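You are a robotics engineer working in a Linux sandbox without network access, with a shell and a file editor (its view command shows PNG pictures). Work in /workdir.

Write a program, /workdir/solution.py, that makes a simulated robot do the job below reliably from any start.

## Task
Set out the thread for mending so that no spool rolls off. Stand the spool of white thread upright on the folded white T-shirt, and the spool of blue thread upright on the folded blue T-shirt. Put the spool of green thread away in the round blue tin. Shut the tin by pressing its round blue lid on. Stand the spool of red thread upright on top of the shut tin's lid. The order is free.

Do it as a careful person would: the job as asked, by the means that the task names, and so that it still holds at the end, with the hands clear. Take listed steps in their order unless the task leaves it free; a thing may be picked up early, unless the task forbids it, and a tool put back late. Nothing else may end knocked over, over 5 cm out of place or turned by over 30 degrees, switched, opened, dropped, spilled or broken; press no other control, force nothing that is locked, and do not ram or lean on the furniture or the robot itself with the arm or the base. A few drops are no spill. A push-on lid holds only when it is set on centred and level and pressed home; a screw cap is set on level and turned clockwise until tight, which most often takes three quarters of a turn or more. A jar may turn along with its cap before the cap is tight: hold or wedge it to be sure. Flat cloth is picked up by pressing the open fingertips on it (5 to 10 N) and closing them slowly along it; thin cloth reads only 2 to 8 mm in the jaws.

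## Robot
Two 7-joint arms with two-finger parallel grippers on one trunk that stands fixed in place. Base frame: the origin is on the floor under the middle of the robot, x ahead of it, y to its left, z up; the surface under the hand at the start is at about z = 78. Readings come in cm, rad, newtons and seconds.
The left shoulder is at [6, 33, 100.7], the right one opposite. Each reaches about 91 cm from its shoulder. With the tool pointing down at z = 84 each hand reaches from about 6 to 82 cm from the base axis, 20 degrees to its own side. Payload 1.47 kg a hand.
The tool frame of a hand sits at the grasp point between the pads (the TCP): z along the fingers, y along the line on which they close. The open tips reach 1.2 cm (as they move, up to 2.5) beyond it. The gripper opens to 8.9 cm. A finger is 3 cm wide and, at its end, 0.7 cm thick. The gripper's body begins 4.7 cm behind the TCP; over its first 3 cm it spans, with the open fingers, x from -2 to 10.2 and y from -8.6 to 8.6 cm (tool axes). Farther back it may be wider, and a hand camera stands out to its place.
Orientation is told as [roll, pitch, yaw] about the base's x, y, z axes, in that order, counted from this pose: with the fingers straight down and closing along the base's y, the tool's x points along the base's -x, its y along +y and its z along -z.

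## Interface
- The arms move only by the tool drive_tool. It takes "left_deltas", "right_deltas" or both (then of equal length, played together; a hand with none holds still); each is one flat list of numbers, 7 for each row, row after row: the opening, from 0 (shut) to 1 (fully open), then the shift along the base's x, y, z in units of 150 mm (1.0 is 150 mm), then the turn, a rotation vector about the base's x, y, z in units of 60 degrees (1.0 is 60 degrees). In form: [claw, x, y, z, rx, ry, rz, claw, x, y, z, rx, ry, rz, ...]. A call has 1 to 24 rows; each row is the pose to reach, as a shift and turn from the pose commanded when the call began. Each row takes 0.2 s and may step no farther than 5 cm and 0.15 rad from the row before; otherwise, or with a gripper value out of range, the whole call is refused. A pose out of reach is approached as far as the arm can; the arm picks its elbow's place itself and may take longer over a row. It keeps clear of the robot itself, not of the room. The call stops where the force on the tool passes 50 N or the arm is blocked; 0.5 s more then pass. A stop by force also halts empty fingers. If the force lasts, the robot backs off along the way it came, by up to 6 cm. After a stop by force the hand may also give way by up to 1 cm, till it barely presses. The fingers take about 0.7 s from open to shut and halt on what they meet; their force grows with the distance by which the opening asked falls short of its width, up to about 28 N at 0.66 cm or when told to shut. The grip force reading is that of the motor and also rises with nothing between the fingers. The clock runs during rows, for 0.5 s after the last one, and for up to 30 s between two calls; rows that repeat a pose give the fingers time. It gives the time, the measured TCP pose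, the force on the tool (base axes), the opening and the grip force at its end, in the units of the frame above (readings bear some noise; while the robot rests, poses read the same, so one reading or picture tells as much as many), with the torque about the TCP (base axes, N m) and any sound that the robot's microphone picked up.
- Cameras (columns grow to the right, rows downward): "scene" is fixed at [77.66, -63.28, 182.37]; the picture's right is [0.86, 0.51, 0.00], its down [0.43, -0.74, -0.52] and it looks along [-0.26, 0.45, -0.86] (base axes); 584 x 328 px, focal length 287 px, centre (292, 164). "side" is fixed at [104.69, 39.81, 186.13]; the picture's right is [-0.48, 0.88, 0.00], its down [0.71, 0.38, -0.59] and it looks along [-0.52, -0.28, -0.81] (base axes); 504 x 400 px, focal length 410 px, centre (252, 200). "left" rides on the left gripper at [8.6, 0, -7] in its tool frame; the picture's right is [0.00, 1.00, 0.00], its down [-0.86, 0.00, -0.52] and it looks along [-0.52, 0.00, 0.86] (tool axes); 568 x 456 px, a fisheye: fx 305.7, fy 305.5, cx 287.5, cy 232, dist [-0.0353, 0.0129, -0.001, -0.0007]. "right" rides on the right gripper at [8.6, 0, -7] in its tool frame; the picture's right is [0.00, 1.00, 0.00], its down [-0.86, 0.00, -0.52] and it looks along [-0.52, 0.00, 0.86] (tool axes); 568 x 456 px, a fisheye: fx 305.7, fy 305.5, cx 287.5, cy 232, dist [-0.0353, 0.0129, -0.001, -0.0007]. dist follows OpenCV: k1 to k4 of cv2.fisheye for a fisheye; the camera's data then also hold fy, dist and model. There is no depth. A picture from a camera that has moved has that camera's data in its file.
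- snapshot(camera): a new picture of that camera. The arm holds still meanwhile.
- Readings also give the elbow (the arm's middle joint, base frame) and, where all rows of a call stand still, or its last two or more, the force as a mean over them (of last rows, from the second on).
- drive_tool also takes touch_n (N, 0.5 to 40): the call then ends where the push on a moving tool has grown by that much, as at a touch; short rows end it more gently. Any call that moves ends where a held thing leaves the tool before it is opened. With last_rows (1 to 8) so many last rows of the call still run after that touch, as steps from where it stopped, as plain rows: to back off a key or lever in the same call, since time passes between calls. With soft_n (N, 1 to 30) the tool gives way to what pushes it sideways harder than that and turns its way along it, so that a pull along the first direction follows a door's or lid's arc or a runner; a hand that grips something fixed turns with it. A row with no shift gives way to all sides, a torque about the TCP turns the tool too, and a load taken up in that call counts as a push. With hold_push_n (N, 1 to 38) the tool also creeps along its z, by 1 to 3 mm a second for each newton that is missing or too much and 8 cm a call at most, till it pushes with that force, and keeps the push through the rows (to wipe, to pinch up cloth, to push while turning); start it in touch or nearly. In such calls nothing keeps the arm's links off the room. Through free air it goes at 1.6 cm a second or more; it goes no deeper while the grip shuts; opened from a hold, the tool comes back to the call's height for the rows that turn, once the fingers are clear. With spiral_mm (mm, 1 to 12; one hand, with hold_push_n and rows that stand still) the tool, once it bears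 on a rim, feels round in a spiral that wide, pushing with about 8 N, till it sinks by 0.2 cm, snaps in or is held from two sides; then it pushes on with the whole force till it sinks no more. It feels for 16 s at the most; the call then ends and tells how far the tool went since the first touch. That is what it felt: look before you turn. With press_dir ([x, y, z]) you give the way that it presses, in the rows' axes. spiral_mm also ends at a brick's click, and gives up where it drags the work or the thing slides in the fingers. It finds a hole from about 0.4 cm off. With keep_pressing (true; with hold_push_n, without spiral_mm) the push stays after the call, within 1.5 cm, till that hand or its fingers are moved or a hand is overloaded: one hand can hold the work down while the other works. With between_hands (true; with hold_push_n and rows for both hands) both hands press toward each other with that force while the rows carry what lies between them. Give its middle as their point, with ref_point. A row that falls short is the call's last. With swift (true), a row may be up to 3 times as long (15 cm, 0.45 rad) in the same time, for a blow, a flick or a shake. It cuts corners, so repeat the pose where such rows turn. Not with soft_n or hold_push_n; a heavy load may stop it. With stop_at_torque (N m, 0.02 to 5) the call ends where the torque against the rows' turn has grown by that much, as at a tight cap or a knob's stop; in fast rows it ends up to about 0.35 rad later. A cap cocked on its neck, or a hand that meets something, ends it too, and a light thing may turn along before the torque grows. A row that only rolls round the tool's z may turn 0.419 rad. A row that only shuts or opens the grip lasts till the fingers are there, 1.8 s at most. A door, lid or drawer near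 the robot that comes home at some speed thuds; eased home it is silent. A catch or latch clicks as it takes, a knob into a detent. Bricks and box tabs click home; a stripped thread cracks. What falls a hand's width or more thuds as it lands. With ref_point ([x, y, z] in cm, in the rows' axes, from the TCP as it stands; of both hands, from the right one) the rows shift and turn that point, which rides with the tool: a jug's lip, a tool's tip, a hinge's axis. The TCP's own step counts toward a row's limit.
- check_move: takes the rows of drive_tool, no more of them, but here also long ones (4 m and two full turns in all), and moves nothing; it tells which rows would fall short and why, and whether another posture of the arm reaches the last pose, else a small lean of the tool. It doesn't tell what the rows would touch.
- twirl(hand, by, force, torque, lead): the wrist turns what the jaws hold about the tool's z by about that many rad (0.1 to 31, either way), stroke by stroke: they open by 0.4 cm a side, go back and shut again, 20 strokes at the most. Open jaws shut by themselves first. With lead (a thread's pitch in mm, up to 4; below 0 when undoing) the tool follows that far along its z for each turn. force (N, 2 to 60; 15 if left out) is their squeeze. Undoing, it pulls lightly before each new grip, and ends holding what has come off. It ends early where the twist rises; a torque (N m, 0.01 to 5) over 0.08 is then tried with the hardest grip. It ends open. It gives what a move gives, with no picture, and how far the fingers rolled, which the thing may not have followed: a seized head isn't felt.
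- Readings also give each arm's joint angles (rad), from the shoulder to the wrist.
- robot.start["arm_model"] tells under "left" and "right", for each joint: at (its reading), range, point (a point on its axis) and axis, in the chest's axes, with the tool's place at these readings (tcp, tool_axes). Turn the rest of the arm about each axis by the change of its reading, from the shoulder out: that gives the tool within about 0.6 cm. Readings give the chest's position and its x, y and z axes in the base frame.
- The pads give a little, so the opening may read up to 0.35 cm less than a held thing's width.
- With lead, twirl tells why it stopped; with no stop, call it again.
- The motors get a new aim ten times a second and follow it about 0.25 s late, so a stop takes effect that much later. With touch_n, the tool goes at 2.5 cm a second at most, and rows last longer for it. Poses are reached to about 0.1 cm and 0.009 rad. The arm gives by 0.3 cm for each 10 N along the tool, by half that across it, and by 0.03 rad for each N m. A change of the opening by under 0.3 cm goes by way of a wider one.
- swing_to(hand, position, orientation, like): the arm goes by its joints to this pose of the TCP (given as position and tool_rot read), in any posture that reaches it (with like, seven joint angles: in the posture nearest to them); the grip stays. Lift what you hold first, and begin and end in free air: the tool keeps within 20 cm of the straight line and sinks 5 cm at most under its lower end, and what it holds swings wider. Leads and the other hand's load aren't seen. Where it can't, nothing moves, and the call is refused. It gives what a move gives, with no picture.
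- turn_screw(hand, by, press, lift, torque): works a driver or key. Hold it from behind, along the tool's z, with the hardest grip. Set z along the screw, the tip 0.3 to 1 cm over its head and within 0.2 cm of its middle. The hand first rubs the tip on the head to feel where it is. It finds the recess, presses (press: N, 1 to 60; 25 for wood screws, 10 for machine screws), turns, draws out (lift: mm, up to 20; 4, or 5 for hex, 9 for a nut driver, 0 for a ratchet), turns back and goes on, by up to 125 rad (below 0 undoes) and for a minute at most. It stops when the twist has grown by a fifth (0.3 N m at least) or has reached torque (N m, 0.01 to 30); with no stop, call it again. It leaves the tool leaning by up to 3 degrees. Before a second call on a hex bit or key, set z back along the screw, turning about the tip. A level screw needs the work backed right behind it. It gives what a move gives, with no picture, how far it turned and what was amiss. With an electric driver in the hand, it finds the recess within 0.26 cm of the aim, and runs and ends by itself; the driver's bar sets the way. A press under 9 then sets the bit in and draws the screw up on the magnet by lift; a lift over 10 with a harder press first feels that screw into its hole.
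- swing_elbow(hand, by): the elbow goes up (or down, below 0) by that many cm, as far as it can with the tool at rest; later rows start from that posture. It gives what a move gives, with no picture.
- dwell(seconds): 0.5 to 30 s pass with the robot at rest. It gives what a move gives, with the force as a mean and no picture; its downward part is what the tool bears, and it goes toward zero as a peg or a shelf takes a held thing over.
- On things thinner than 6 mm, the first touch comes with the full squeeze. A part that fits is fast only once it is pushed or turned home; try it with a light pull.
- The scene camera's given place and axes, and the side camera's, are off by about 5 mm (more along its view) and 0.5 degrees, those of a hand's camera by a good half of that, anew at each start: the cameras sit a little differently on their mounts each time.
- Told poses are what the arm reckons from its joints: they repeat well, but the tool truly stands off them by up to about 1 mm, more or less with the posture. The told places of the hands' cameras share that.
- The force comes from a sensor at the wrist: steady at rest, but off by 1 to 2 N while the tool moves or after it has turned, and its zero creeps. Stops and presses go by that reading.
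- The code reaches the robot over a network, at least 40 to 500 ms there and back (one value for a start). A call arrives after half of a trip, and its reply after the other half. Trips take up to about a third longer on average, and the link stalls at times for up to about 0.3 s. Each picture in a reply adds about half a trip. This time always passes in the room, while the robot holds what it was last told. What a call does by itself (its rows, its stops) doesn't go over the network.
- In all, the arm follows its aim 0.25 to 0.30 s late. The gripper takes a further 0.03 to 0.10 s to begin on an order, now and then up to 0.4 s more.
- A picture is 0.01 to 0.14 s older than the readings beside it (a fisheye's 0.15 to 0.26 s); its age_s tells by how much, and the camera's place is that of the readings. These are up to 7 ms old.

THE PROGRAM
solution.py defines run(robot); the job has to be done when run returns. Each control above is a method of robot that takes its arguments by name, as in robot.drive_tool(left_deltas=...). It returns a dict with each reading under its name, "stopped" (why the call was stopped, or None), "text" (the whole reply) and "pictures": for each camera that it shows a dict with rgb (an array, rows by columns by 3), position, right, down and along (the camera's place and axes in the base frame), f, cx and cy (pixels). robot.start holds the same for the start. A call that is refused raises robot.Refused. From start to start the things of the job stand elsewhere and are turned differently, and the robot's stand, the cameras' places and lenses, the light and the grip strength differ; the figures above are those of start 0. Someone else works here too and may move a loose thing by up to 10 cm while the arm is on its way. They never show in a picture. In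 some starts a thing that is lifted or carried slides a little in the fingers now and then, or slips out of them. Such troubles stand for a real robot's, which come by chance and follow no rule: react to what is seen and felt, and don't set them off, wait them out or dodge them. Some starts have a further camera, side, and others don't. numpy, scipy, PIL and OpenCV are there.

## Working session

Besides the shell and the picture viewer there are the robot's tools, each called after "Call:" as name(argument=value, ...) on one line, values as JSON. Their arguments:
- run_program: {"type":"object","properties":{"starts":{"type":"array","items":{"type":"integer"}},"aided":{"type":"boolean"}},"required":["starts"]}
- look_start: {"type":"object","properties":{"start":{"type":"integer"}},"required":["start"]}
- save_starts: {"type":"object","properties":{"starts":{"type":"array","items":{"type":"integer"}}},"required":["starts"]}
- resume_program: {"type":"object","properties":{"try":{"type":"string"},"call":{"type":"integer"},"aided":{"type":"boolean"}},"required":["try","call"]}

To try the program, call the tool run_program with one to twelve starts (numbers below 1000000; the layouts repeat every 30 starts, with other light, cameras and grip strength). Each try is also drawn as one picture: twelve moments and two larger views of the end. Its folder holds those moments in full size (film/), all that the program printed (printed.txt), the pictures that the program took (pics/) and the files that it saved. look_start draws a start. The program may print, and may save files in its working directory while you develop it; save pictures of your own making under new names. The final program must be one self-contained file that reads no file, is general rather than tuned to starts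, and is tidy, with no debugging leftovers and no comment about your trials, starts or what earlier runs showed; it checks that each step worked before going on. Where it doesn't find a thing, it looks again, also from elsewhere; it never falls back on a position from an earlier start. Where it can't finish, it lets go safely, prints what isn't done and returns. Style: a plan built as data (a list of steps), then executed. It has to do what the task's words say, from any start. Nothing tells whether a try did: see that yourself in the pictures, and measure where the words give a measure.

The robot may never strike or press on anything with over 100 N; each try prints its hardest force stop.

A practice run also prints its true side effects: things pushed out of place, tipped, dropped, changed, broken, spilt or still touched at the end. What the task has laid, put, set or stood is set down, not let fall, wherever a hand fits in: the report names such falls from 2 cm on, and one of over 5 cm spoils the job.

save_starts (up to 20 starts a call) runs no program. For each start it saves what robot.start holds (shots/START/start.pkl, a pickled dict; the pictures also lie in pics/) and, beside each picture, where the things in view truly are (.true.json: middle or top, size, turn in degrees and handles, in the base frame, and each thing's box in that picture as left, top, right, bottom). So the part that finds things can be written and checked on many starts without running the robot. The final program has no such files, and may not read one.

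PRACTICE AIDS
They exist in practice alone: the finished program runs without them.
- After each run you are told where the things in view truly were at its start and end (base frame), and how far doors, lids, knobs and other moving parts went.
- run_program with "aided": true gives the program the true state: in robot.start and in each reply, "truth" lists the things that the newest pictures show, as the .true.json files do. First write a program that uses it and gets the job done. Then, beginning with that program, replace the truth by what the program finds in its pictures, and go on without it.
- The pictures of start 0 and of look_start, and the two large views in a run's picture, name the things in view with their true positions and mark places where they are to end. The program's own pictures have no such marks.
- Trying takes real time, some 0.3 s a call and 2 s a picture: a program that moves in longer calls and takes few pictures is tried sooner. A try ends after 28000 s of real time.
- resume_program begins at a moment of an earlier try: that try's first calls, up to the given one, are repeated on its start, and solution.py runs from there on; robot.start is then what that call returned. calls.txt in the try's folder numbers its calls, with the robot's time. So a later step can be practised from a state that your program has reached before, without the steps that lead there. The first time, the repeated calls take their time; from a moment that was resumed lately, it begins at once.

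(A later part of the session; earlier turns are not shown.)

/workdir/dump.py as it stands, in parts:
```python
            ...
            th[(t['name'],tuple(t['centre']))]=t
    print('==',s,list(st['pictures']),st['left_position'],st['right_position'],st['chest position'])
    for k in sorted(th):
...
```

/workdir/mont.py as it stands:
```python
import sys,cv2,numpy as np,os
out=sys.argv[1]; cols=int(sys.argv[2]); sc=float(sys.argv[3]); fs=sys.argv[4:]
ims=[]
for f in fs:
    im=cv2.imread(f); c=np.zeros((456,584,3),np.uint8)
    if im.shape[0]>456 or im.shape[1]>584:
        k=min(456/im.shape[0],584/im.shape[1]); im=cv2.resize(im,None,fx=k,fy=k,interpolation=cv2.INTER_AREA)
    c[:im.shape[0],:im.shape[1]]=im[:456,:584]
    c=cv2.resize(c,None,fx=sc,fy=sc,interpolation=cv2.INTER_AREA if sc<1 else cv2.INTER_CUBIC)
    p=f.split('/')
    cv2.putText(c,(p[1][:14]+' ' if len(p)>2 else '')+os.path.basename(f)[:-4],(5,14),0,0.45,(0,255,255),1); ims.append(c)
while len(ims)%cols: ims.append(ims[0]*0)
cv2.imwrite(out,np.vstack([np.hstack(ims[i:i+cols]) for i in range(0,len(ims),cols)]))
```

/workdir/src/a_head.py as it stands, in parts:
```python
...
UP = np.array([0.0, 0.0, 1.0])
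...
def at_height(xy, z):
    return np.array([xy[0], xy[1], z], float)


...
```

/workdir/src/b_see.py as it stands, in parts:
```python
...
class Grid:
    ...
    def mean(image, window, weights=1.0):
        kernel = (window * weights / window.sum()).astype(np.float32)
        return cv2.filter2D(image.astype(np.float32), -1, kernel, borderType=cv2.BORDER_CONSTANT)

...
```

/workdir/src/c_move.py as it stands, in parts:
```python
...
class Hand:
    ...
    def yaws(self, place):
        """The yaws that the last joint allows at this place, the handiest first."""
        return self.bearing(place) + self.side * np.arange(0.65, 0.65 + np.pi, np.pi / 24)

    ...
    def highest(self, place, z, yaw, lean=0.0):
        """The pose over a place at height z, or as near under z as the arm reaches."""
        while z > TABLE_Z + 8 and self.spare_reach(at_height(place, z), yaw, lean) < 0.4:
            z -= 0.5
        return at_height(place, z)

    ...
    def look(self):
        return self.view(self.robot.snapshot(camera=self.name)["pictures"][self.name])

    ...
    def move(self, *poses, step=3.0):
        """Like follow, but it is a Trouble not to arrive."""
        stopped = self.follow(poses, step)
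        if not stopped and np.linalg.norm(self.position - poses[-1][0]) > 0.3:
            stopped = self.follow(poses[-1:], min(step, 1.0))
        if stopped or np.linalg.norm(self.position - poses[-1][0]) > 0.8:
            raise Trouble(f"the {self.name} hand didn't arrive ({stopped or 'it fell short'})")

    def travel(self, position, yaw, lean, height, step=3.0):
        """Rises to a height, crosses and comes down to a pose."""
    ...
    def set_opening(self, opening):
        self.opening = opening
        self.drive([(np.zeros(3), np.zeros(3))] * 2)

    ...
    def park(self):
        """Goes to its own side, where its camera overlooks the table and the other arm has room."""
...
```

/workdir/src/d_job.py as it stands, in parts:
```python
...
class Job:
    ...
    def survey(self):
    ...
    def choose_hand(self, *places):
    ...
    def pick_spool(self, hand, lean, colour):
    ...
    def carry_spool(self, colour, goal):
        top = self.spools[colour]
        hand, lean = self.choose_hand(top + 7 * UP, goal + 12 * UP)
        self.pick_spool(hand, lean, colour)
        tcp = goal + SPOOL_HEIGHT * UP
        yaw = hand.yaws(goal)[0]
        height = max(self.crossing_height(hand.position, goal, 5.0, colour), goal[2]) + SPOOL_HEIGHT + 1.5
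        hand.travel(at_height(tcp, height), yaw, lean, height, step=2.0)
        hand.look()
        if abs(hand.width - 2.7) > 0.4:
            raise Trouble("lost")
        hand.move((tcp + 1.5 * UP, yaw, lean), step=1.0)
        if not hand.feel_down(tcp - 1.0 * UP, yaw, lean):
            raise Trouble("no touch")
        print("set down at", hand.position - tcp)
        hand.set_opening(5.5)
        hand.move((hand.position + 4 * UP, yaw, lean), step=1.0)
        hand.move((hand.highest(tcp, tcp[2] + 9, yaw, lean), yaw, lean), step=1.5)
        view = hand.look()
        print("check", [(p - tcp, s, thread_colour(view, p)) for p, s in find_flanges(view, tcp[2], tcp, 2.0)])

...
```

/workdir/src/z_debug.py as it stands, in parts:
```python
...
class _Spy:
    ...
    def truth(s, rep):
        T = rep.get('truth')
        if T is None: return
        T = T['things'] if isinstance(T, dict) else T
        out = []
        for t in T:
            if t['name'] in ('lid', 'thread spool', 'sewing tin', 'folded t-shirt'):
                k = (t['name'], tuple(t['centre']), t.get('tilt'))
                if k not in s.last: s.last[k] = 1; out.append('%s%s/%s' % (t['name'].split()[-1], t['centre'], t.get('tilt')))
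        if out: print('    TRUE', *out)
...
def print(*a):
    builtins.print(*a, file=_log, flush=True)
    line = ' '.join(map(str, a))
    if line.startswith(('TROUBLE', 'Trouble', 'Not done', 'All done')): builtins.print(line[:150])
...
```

```bash
cd /workdir; ls runs/006_start3 | head -5; grep -B12 -A3 TROUBLE runs/006_start3/log.txt | cut -c1-170; echo; grep -B10 -A3 TROUBLE runs/006_start7/log.txt | cut -c1-170; grep survey runs/006_start8/log.txt; grep -hE "^(set down|in hand|lid touch|lid press)" runs/006_start[2-9]/log.txt | sort | cut -c1-60 | paste - - - | column -t -s$'\t'; grep -h heard runs/006*/log.txt | grep -v snap | cut -c1-200
```

```text
calls.txt
film
film.png
log.txt
pics
  #54 snapshot {'camera': 'right'}
survey [55.81 -9.54 79.65] [55.53 11.97 86.5 ] {'white': array([48., 56.]), 'blue': array([ 50., -38.])} {'blue': array([ 51.1, -39. ,  82.3]), 'green': array([40.6, -0.3
  #55 r t90.4 n8 [29.99, -44.03, 109.99] [0.003, -0.004, -0.796] F [0.1, 0.2, 0.0] w 8.88 q2,7 -0.829 -2.382 
  #56 l t94.8 n18 [40.61, -0.31, 91.95] [-0.004, 0.002, -0.115] F [-0.5, 1.7, -0.1] w 6.0 q2,7 0.11 -2.559 
  #57 l t96.2 n3 [40.57, -0.26, 89.32] [-0.004, 0.002, -0.115] F [-0.9, 1.9, 0.1] w 6.0 q2,7 0.152 -2.587 
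  #58 snapshot {'camera': 'left'}
hover green [40.6 -0.3 82.3] 2.2704731320670296e-13
  #59 l t98.6 n5 [40.59, -0.28, 86.31] [0.002, -0.003, -0.115] F [-1.1, 1.4, 0.1] w 6.0 q2,7 0.222 -2.63 
    TRUE spool[41.7, -6.6, 80.1]/0
  #60 l t101.3 n10 [40.65, -0.33, 82.24] [0.002, -0.003, -0.115] F [0.0, 0.3, 0.1] w 6.0 q2,7 0.311 -2.69 
  #61 snapshot {'camera': 'left'}
  #62 l t103.3 n2 [40.66, -0.33, 82.26] [0.002, -0.003, -0.121] F [0.1, 0.0, 0.0] w 0.0 q2,7 0.311 -2.695 
TROUBLE green missed
  #63 snapshot {'camera': 'left'}
  #64 l t105.2 n2 [40.66, -0.33, 82.26] [0.002, -0.003, -0.121] F [0.0, 0.1, -0.2] w 5.0 q2,7 0.311 -2.695 
  #65 l t108.2 n11 [40.65, -0.35, 97.09] [0.002, -0.003, -0.121] F [0.1, 0.3, -0.4] w 5.0 q2,7 0.044 -2.515 

  #9 r t10.8 n8 [29.96, -44.03, 110.04] [0.0, 0.0, -0.801] F [0.1, 0.2, 0.0] w 8.88 q2,7 -0.902 -2.244 
  #10 l t14.0 n12 [38.49, 17.24, 91.95] [0.005, 0.001, 0.197] F [-0.5, 0.2, -0.2] w 6.01 q2,7 -0.401 -2.239 
  #11 l t15.3 n3 [38.46, 17.21, 89.3] [-0.004, 0.004, 0.197] F [0.0, 0.1, 0.1] w 6.01 q2,7 -0.354 -2.258 
  #12 snapshot {'camera': 'left'}
hover white [38.3  17.45 82.3 ] 0.2828427124744748
  #13 l t17.4 n5 [38.28, 17.5, 86.31] [-0.003, -0.006, 0.204] F [0.1, 0.1, -0.2] w 6.01 q2,7 -0.295 -2.267 
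    TRUE spool[43.5, 9.2, 80.1]/0
  #14 l t20.1 n10 [38.32, 17.45, 82.28] [0.007, 0.003, 0.203] F [0.2, 0.2, -0.3] w 6.01 q2,7 -0.147 -2.347 
  #15 snapshot {'camera': 'left'}
  #16 l t21.8 n2 [38.33, 17.4, 82.3] [0.002, 0.004, 0.199] F [-0.1, -0.2, -0.1] w 0.0 q2,7 -0.15 -2.354 
TROUBLE white missed
  #17 snapshot {'camera': 'left'}
  #18 l t23.7 n2 [38.33, 17.41, 82.3] [0.002, 0.004, 0.199] F [-0.2, -0.1, -0.3] w 5.05 q2,7 -0.15 -2.356 
  #19 l t26.6 n11 [38.37, 17.47, 96.96] [0.002, 0.002, 0.199] F [-0.2, 0.1, -0.3] w 5.05 q2,7 -0.478 -2.224 
survey [56.03 -9.4  79.65] [55.46 12.12 86.5 ] {'white': array([51., 40.]), 'blue': array([ 50., -41.])} {'red': array([ 42.55, -19.95,  82.3 ]), 'blue': array([39.85, -8.4 , 82.3 ]), 'green': array([40.6,  7.5, 82.3])}bash: column: command not found
```

```bash
cd /workdir; for d in runs/006_start[2-9]; do echo $d $(grep -hE "^(set down|in hand|lid touch|lid press)" $d/log.txt | sed -E 's/([0-9]\.[0-9]{2})[0-9]+/\1/g; s/set down at/sd/; s/heard: //'); done; grep -hE "^(tin|lid|shut) \(|^shut" runs/006_start[2-9]/log.txt | sed -E 's/([0-9]\.[0-9]{2})[0-9]+/\1/g; s/array//' | paste - - - ; grep -h "^check" runs/006_start[2-9]/log.txt | sed -E 's/([0-9]\.[0-9]{2})[0-9]+/\1/g; s/array//g' | cut -c1-50 | paste - - -
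d=runs/006_start4; python3 mont.py v/a.png 6 0.5 $(ls $d/pics/*.png | grep -v 000_ | sed -n '3,40p')
```

```text
runs/006_start2 sd [ 0. 0. -0.06] sd [0.03 0.01 0.01] sd [ 0.03 -0.01 0.08] in hand [-0.02 -0.06 -2.84] 0.57 lid touch 0.10 lid press -0.01 snap sd [0.01 0. 0.21]
runs/006_start3 sd [ 0.01 0.03 -0.01] sd [-0.06 0.01 0. ] in hand [-0.11 0.09 -2.97] 0.46 lid touch -0.01 lid press -0.03 snap sd [-0.03 -0.05 0.29]
runs/006_start4 sd [-0.01 -0.03 0.03] sd [0. 0.05 0.02] sd [-0. -0.01 0.06] in hand [-0.2 0.16 -3.01] 0.53 lid touch 0.21 lid press 0.21 snap sd [-0.04 0.05 0.21]
runs/006_start5 sd [-0.01 -0.01 -0.07] sd [-0.07 0.02 0.22] sd [ 0.02 -0.06 0.01] in hand [ 0.07 -0. -2.91] 0.52 lid touch 0.18 lid press 0.06 snap sd [ 0.04 -0.04 0.23]
runs/006_start6 sd [ 0. -0.05 0.01] sd [ 0. 0.01 -0.03] sd [ 0.08 -0.02 0.05] in hand [-0.1 0.05 -2.81] 0.55 lid touch 0.15 lid press 0.01 snap sd [ 0.02 -0.02 0.24]
runs/006_start7 sd [-0.01 -0.02 0.05] sd [ 0. -0.07 0.03] in hand [-0.07 0.02 -2.93] 0.57 lid touch 0.21 lid press 0.09 snap sd [-0.01 0.01 0.16]
runs/006_start8
runs/006_start9 sd [ 0.04 -0.08 -0.01] sd [-0.05 0.02 0.04] sd [ 0.03 -0.05 -0.01] in hand [-0.17 0.04 -2.84] 0.58 lid touch 0.15 lid press 0.01 snap sd [-0.06 0.05 0.25]
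tin (([55.79, 12.39, 86.36]), 0.59)	lid (([55.83, -9.64, 79.6 ]), 0.69)	shut (([55.84, 12.32, 86.68]), 0.68)
tin (([55.94, 12.56, 86.43]), 0.56)	lid (([56.  , -9.47, 79.54]), 0.70)	shut (([56.22, 12.41, 86.65]), 0.67)
tin (([50.91, 12.55, 86.53]), 0.63)	lid (([50.95, -9.52, 79.71]), 0.67)	shut (([51.19, 12.3 , 86.7 ]), 0.68)
tin (([55.82, 12.51, 86.46]), 0.56)	lid (([55.85, -9.64, 79.62]), 0.61)	lid (([55.84, -9.54, 79.61]), 0.67)
shut (([55.86, 12.44, 86.68]), 0.68)	tin (([60.94, 12.35, 86.47]), 0.52)	lid (([60.94, -9.63, 79.64]), 0.66)
shut (([61.18, 12.23, 86.81]), 0.66)	tin (([55.89, 12.51, 86.49]), 0.57)	lid (([55.9 , -9.52, 79.64]), 0.64)
shut (([56.05, 12.43, 86.71]), 0.67)	tin (([55.94, 12.53, 86.53]), 0.58)	lid (([56.02, -9.5 , 79.72]), 0.67)
shut (([56.14, 12.44, 86.73]), 0.69)		
check [(([3. , 2.8, 0. ]), 0.23, 'white'), (([ 2.8	check [(([0. , 0.2, 0. ]), 1.19, 'blue'), (([ 2.8,	check [(([ 0.1, -0.1,  0. ]), 0.94, 'green'), (([2
check [(([ 0.2, -0. ,  0. ]), 1.05, 'red'), (([-3.	check [(([ 3. , -2.9,  0. ]), 0.28, 'white'), (([-	check [(([-0.1,  0. ,  0. ]), 1.13, 'blue'), (([3.
check [(([ 0.1, -0. ,  0. ]), 1.17, 'red'), (([-3.	check [(([ 2.8, -2.9,  0. ]), 0.25, 'white'), (([3	check [(([ 0.2, -0.1,  0. ]), 1.20, 'blue'), (([-2
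check [(([0. , 0.1, 0. ]), 0.80, 'green'), (([3. ,	check [(([0.2, 0.1, 0. ]), 1.14, 'red'), (([-3.1, 	check [(([-3.1,  3. ,  0. ]), 0.27, 'white'), (([ 
check [(([-0.1,  0.1,  0. ]), 1.28, 'blue'), (([-2	check [(([ 0.2, -0.2,  0. ]), 0.90, 'green'), (([3	check [(([0. , 0.2, 0. ]), 1.17, 'red'), (([-3.1, 
check [(([ 2.9, -3.1,  0. ]), 0.23, 'white'), (([-	check [(([-0.1,  0. ,  0. ]), 1.20, 'blue'), (([2.	check [(([ 0.1, -0.2,  0. ]), 0.91, 'green'), (([-
check [(([ 0.3, -0. ,  0. ]), 1.15, 'red'), (([-3.	check [(([0.2, 0. , 0. ]), 1.13, 'blue'), (([2.8, 	check [(([ 0.1, -0. ,  0. ]), 0.80, 'green'), (([3
check [(([0.2, 0.1, 0. ]), 1.08, 'red'), (([-3.1, 	check [(([ 2.8, -2.9,  0. ]), 0.22, 'white'), (([-	check [(([0., 0., 0.]), 1.33, 'blue'), (([-3., -3.
check [(([0.2, 0.2, 0. ]), 0.61, 'green'), (([-3. 	check [(([-0.3,  0.1,  0. ]), 1.16, 'red'), (([-3.	
```

View /workdir/v/a.png

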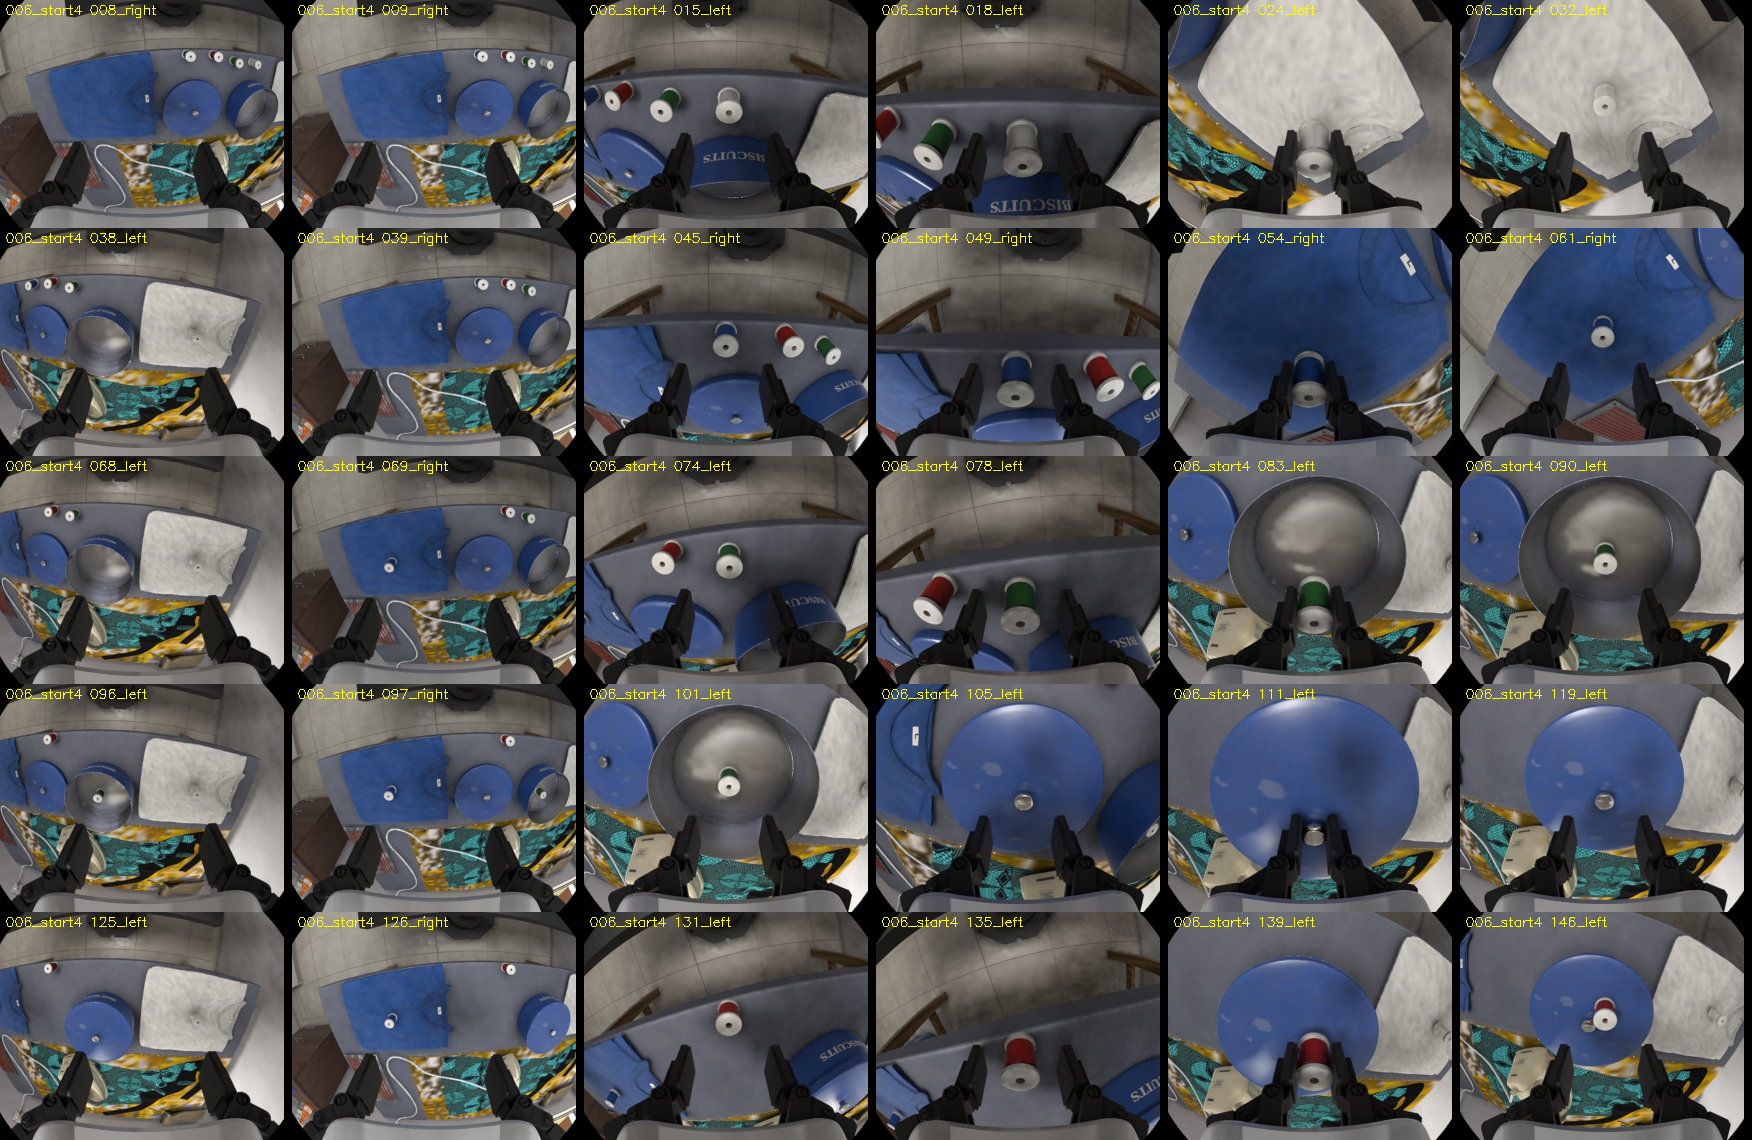

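```bash
cd /workdir; cat src/a_head.py src/b_see.py src/c_move.py src/d_job.py > solution.py; cat >> solution.py <<'E'
def run(robot):
    job = Job(robot); job.survey()
    seed = int(robot.start['left_position'][0]*100); rng = np.random.default_rng(seed)
    goals = {'white': at_height(job.shirts['white'].mean(0), 80), 'blue': at_height(job.shirts['blue'].mean(0), 80), 'green': at_height(job.tin, 78.4), 'red': job.lid + [-2, -4, 0.2]}
    if seed % 2: goals = {'white': at_height(job.tin + [-12, -11, 0], 78), 'blue': job.lid + [0, -5, 0.2], 'green': at_height(job.shirts['blue'].mean(0), 80), 'red': at_height(job.shirts['white'].mean(0), 80)}
    for c in ('green', 'red', 'blue', 'white'):
        try:
            goal = goals[c]
            hand, lean = job.choose_hand(job.spools[c] + 7 * UP, goal + 12 * UP)
            job.pick_spool(hand, lean, c)
            yaw = hand.yaws(goal)[0] + hand.side * rng.uniform(0, 0.8)
            hand.travel(goal + 14 * UP, yaw, lean, 93)
            hand.move((goal + 9.5 * UP, yaw, -0.4))
            hand.look()
            hand.set_opening(5.0)
            hand.move((hand.highest(goal, 97, yaw), yaw, 0))
            hand.look(); del job.spools[c]
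            hand.park()
        except Exception as e: print('TROUBLE', c, repr(e))
    for hand in job.hands: hand.park()
    T = []
    for hand in job.hands:
        hand.look(); t = robot.last_truth; T += t['things'] if isinstance(t, dict) else t
    T = {tuple(t['centre']): t for t in T if t['name'] == 'thread spool'}
    for c, t in T.items():
        print(t)
        if c[2] < 70: continue
        try:
            hand, lean = job.choose_hand(at_height(c, 96))
            for k, z in ((0, 10), (9, 14)):
                hand.travel(hand.highest(c, max(c[2] + z, 91), 0), hand.yaws(c)[k], 0, 95); hand.look()
        except Exception as e: print('TROUBLE', c, repr(e))
E
cat src/z_debug.py >> solution.py
```

```text
(no output)
```

Call:
run_program(starts=[0,4,5,9], aided=true)

```text
start 0: the program ran to its end; ended at 203 s after 113 calls; force stops 0; side effects: thread spool tipped; thread spool was dropped, not set down; thread spool was dropped, not set down; thread spool was dropped, not set down; thread spool was let fall 5 cm into its place; thread spool was let fall 6 cm into its place; picture: runs/007_start0/film.png
truly, at the start (base frame, cm): thread spool middle [43.3, 23.7, 80.1], turned -167.0 degrees; folded t-shirt middle [51.1, 48.1, 79.0], turned -176.0 degrees; thread spool middle [39.3, -11.3, 80.1], turned -57.0 degrees; folded t-shirt middle [49.6, -39.3, 79.0], turned -178.0 degrees; thread spool middle [38.8, 7.6, 80.1], turned 83.0 degrees; sewing tin middle [56.0, 12.5, 82.2], turned -90.0 degrees; thread spool middle [38.1, -2.4, 80.1], turned 10.0 degrees; lid middle [56.0, -9.5, 79.7], turned -90.0 degrees
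truly, at the end (base frame, cm): thread spool middle [45.2, 2.2, 80.1], turned -144.0 degrees; folded t-shirt middle [51.1, 48.1, 79.0], turned -176.0 degrees; thread spool middle [58.3, -17.6, 81.0], turned -162.0 degrees; folded t-shirt middle [49.6, -39.3, 79.0], turned -178.0 degrees; thread spool middle [49.4, -39.5, 82.2], turned -2.0 degrees; sewing tin middle [56.0, 12.5, 82.2], turned -90.0 degrees; thread spool middle [51.6, 48.0, 82.2], turned 79.0 degrees; lid middle [56.0, -9.5, 79.7], turned -90.0 degrees; dress's turned-over shoulder flap middle [74.0, 45.7, 78.5], its own corners [[71.6, 47.9, 78.5], [72.6, 43.0, 78.4], [76.3, 43.2, 78.2], [74.8, 48.9, 78.2]], 100% lying open; dress's near shoulder ruffle middle [81.1, 37.9, 78.7], its own corners [[73.4, 41.0, 78.4], [77.8, 36.4, 78.2], [86.8, 33.3, 78.2], [82.9, 40.5, 78.4]], 100% lying open; dress's striped collar flap middle [84.4, 46.5, 78.8], its own corners [[83.2, 50.6, 78.5], [83.1, 42.8, 78.5], [85.4, 42.8, 78.8], [85.3, 50.1, 78.5]], 100% lying open
truly, parts that move: iron's heat dial turns from 0 (shut) to 270 (open) degrees: 0 at the start, 0 to 0 on the way, 0 at the end; iron's spray button slides from 0 (shut) to 3 (open) mm: -0 at the start, -0 to -0 on the way, -0 at the end; iron's steam burst button slides from 0 (shut) to 3 (open) mm: -0 at the start, -0 to -0 on the way, -0 at the end; iron's steam slider slides from 0 (shut) to 8 (open) mm: 0 at the start, 0 to 0 on the way, 0 at the end; iron's filler flap turns from 0 (shut) to 100 (open) degrees: -0 at the start, -0 to -0 on the way, -0 at the end

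start 4: the program ran to its end; ended at 196 s after 109 calls; force stops 0; side effects: thread spool tipped; thread spool was dropped, not set down; thread spool was dropped, not set down; thread spool was let fall 5 cm into its place; thread spool was let fall 4 cm into its place; thread spool was let fall 5 cm into its place; picture: runs/007_start4/film.png
truly, at the start (base frame, cm): thread spool middle [35.0, 11.4, 80.1], turned 100.0 degrees; folded t-shirt middle [46.5, 41.0, 79.0], turned 0.0 degrees; thread spool middle [33.5, -11.7, 80.1], turned 39.0 degrees; folded t-shirt middle [46.0, -38.0, 79.0], turned 0.0 degrees; thread spool middle [35.0, 3.7, 80.1], turned -24.0 degrees; sewing tin middle [51.0, 12.5, 82.2], turned -90.0 degrees; thread spool middle [33.5, -3.6, 80.1], turned -19.0 degrees; lid middle [51.0, -9.5, 79.7], turned -90.0 degrees
truly, at the end (base frame, cm): thread spool middle [43.0, 0.8, 80.1], turned 98.0 degrees; folded t-shirt middle [46.5, 41.0, 79.0], turned 0.0 degrees; thread spool middle [45.9, -11.9, 81.1], turned 60.0 degrees; folded t-shirt middle [46.0, -38.0, 79.0], turned 0.0 degrees; thread spool middle [46.9, -39.3, 82.2], turned -109.0 degrees; sewing tin middle [51.0, 12.5, 82.2], turned -90.0 degrees; thread spool middle [46.0, 41.1, 82.2], turned 72.0 degrees; lid middle [51.0, -9.5, 79.7], turned -90.0 degrees; dress's turned-over shoulder flap middle [69.0, 45.7, 78.5], its own corners [[66.6, 47.9, 78.5], [67.6, 43.0, 78.4], [71.3, 43.2, 78.2], [69.8, 48.9, 78.2]], 100% lying open; dress's near shoulder ruffle middle [76.1, 37.9, 78.7], its own corners [[68.4, 41.0, 78.4], [72.8, 36.4, 78.2], [81.8, 33.2, 78.2], [77.9, 40.5, 78.4]], 100% lying open; dress's striped collar flap middle [79.4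, 46.5, 78.8], its own corners [[78.2, 50.5, 78.5], [78.1, 42.8, 78.5], [80.4, 42.8, 78.8], [80.3, 50.1, 78.5]], 100% lying open
truly, parts that move: iron's heat dial turns from 0 (shut) to 270 (open) degrees: 0 at the start, 0 to 0 on the way, 0 at the end; iron's spray button slides from 0 (shut) to 3 (open) mm: -0 at the start, -0 to -0 on the way, -0 at the end; iron's steam burst button slides from 0 (shut) to 3 (open) mm: -0 at the start, -0 to -0 on the way, -0 at the end; iron's steam slider slides from 0 (shut) to 8 (open) mm: 0 at the start, 0 to 0 on the way, 0 at the end; iron's filler flap turns from 0 (shut) to 100 (open) degrees: -0 at the start, -0 to -0 on the way, -0 at the end
TROUBLE blue Trouble("the right hand didn't arrive (stopped in row 5 (right hand): the held thing left the tool; the commanded pose is now the measure

start 5: the program ran to its end; ended at 160 s after 97 calls; force stops 0; side effects: thread spool tipped; thread spool was dropped, not set down; thread spool was let fall 4 cm into its place; thread spool was let fall 5 cm into its place; picture: runs/007_start5/film.png
truly, at the start (base frame, cm): thread spool middle [39.6, 18.2, 80.1], turned 174.0 degrees; folded t-shirt middle [49.5, 49.8, 79.0], turned 169.0 degrees; thread spool middle [39.5, -16.0, 80.1], turned 145.0 degrees; folded t-shirt middle [51.0, -38.0, 79.0], turned 0.0 degrees; thread spool middle [41.2, 1.2, 80.1], turned 139.0 degrees; sewing tin middle [56.0, 12.5, 82.2], turned -90.0 degrees; thread spool middle [38.3, -6.2, 80.1], turned 22.0 degrees; lid middle [56.0, -9.5, 79.7], turned -90.0 degrees
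truly, at the end (base frame, cm): thread spool middle [49.1, 50.3, 82.2], turned -123.0 degrees; folded t-shirt middle [49.5, 49.8, 79.0], turned 169.0 degrees; thread spool middle [50.4, -39.1, 82.2], turned 82.0 degrees; folded t-shirt middle [51.0, -38.0, 79.0], turned 0.0 degrees; thread spool middle [43.7, -6.8, 80.1], turned 141.0 degrees; sewing tin middle [56.0, 12.5, 82.2], turned -90.0 degrees; thread spool middle [68.6, -22.2, 79.4], turned 125.0 degrees; lid middle [56.0, -9.5, 79.7], turned -90.0 degrees; iron's heat dial middle [82.7, 3.5, 85.3], turned to 0.0 degrees (shut 0.0, open 270.0); iron's cord middle [92.7, -36.4, 81.2]; steam iron middle [85.0, 4.5, 85.1], turned 26.0 degrees; iron's spray button middle [87.6, 4.7, 91.7], slid to -0.0 (shut 0.0, open 0.3); iron's steam burst button middle [86.8, 6.5, 91.7], slid to -0.0 (shut 0.0, open 0.3); iron's steam slider middle [90.7, 7.3, 91.2], slid to 0.0 (shut 0.0, open 0.8); iron's filler flap middle [93.5, 8.6, 88.0], turned to -0.0 degrees (shut 0.0, open 100.0); teal print dress middle [92.5, 18.6, 78.2], its own corners [[70.2, 54.4, 78.0], [69.5, -23.6, 78.0], [119.1, -23.4, 78.0], [99.5, 52.5, 78.0]], 100% lying open
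truly, parts that move: iron's heat dial turns from 0 (shut) to 270 (open) degrees: 0 at the start, 0 to 0 on the way, 0 at the end; iron's spray button slides from 0 (shut) to 3 (open) mm: -0 at the start, -0 to -0 on the way, -0 at the end; iron's steam burst button slides from 0 (shut) to 3 (open) mm: -0 at the start, -0 to -0 on the way, -0 at the end; iron's steam slider slides from 0 (shut) to 8 (open) mm: 0 at the start, 0 to 0 on the way, 0 at the end; iron's filler flap turns from 0 (shut) to 100 (open) degrees: -0 at the start, -0 to -0 on the way, -0 at the end
TROUBLE green Trouble('missed')
TROUBLE red Trouble("the right hand didn't arrive (stopped in row 2 (right hand): the held thing left the tool; the commanded pose is now the measured

start 9: the program ran to its end; ended at 176 s after 111 calls; force stops 0; side effects: thread spool tipped; thread spool tipped; thread spool was dropped, not set down; thread spool was dropped, not set down; thread spool was dropped, not set down; thread spool was let fall 5 cm into its place; picture: runs/007_start9/film.png
truly, at the start (base frame, cm): thread spool middle [42.3, 12.9, 80.1], turned -71.0 degrees; folded t-shirt middle [51.5, 41.0, 79.0], turned 0.0 degrees; thread spool middle [42.9, -8.2, 80.1], turned -171.0 degrees; folded t-shirt middle [51.0, -38.0, 79.0], turned 0.0 degrees; thread spool middle [39.3, 3.9, 80.1], turned -110.0 degrees; sewing tin middle [56.0, 12.5, 82.2], turned -90.0 degrees; thread spool middle [42.6, -2.6, 80.1], turned 123.0 degrees; lid middle [56.0, -9.5, 79.7], turned -90.0 degrees
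truly, at the end (base frame, cm): thread spool middle [51.1, 42.2, 82.2], turned -2.0 degrees; folded t-shirt middle [51.5, 41.0, 79.0], turned 0.0 degrees; thread spool middle [50.7, -36.4, 81.4], turned 125.0 degrees; folded t-shirt middle [51.0, -38.0, 79.0], turned 0.0 degrees; thread spool middle [56.0, 12.2, 80.5], turned -88.0 degrees; sewing tin middle [56.0, 12.5, 82.2], turned -90.0 degrees; thread spool middle [54.9, -18.7, 80.5], turned -151.0 degrees; lid middle [56.0, -9.5, 79.7], turned -90.0 degrees; iron's heat dial middle [82.7, 3.5, 85.3], turned to 0.0 degrees (shut 0.0, open 270.0); steam iron middle [85.0, 4.5, 85.1], turned 26.0 degrees; iron's spray button middle [87.6, 4.7, 91.7], slid to -0.0 (shut 0.0, open 0.3); iron's steam burst button middle [86.8, 6.5, 91.7], slid to -0.0 (shut 0.0, open 0.3); iron's cord middle [92.7, -36.4, 81.2]; iron's steam slider middle [90.7, 7.3, 91.2], slid to 0.0 (shut 0.0, open 0.8)
truly, parts that move: iron's heat dial turns from 0 (shut) to 270 (open) degrees: 0 at the start, 0 to 0 on the way, 0 at the end; iron's steam burst button slides from 0 (shut) to 3 (open) mm: -0 at the start, -0 to -0 on the way, -0 at the end; iron's spray button slides from 0 (shut) to 3 (open) mm: -0 at the start, -0 to -0 on the way, -0 at the end; iron's steam slider slides from 0 (shut) to 8 (open) mm: 0 at the start, 0 to 0 on the way, 0 at the end; iron's filler flap turns from 0 (shut) to 100 (open) degrees: -0 at the start, -0 to -0 on the way, -0 at the end
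TROUBLE blue Trouble("the right hand didn't arrive (stopped in row 1 (right hand): the held thing left the tool; the commanded pose is now the measure
```

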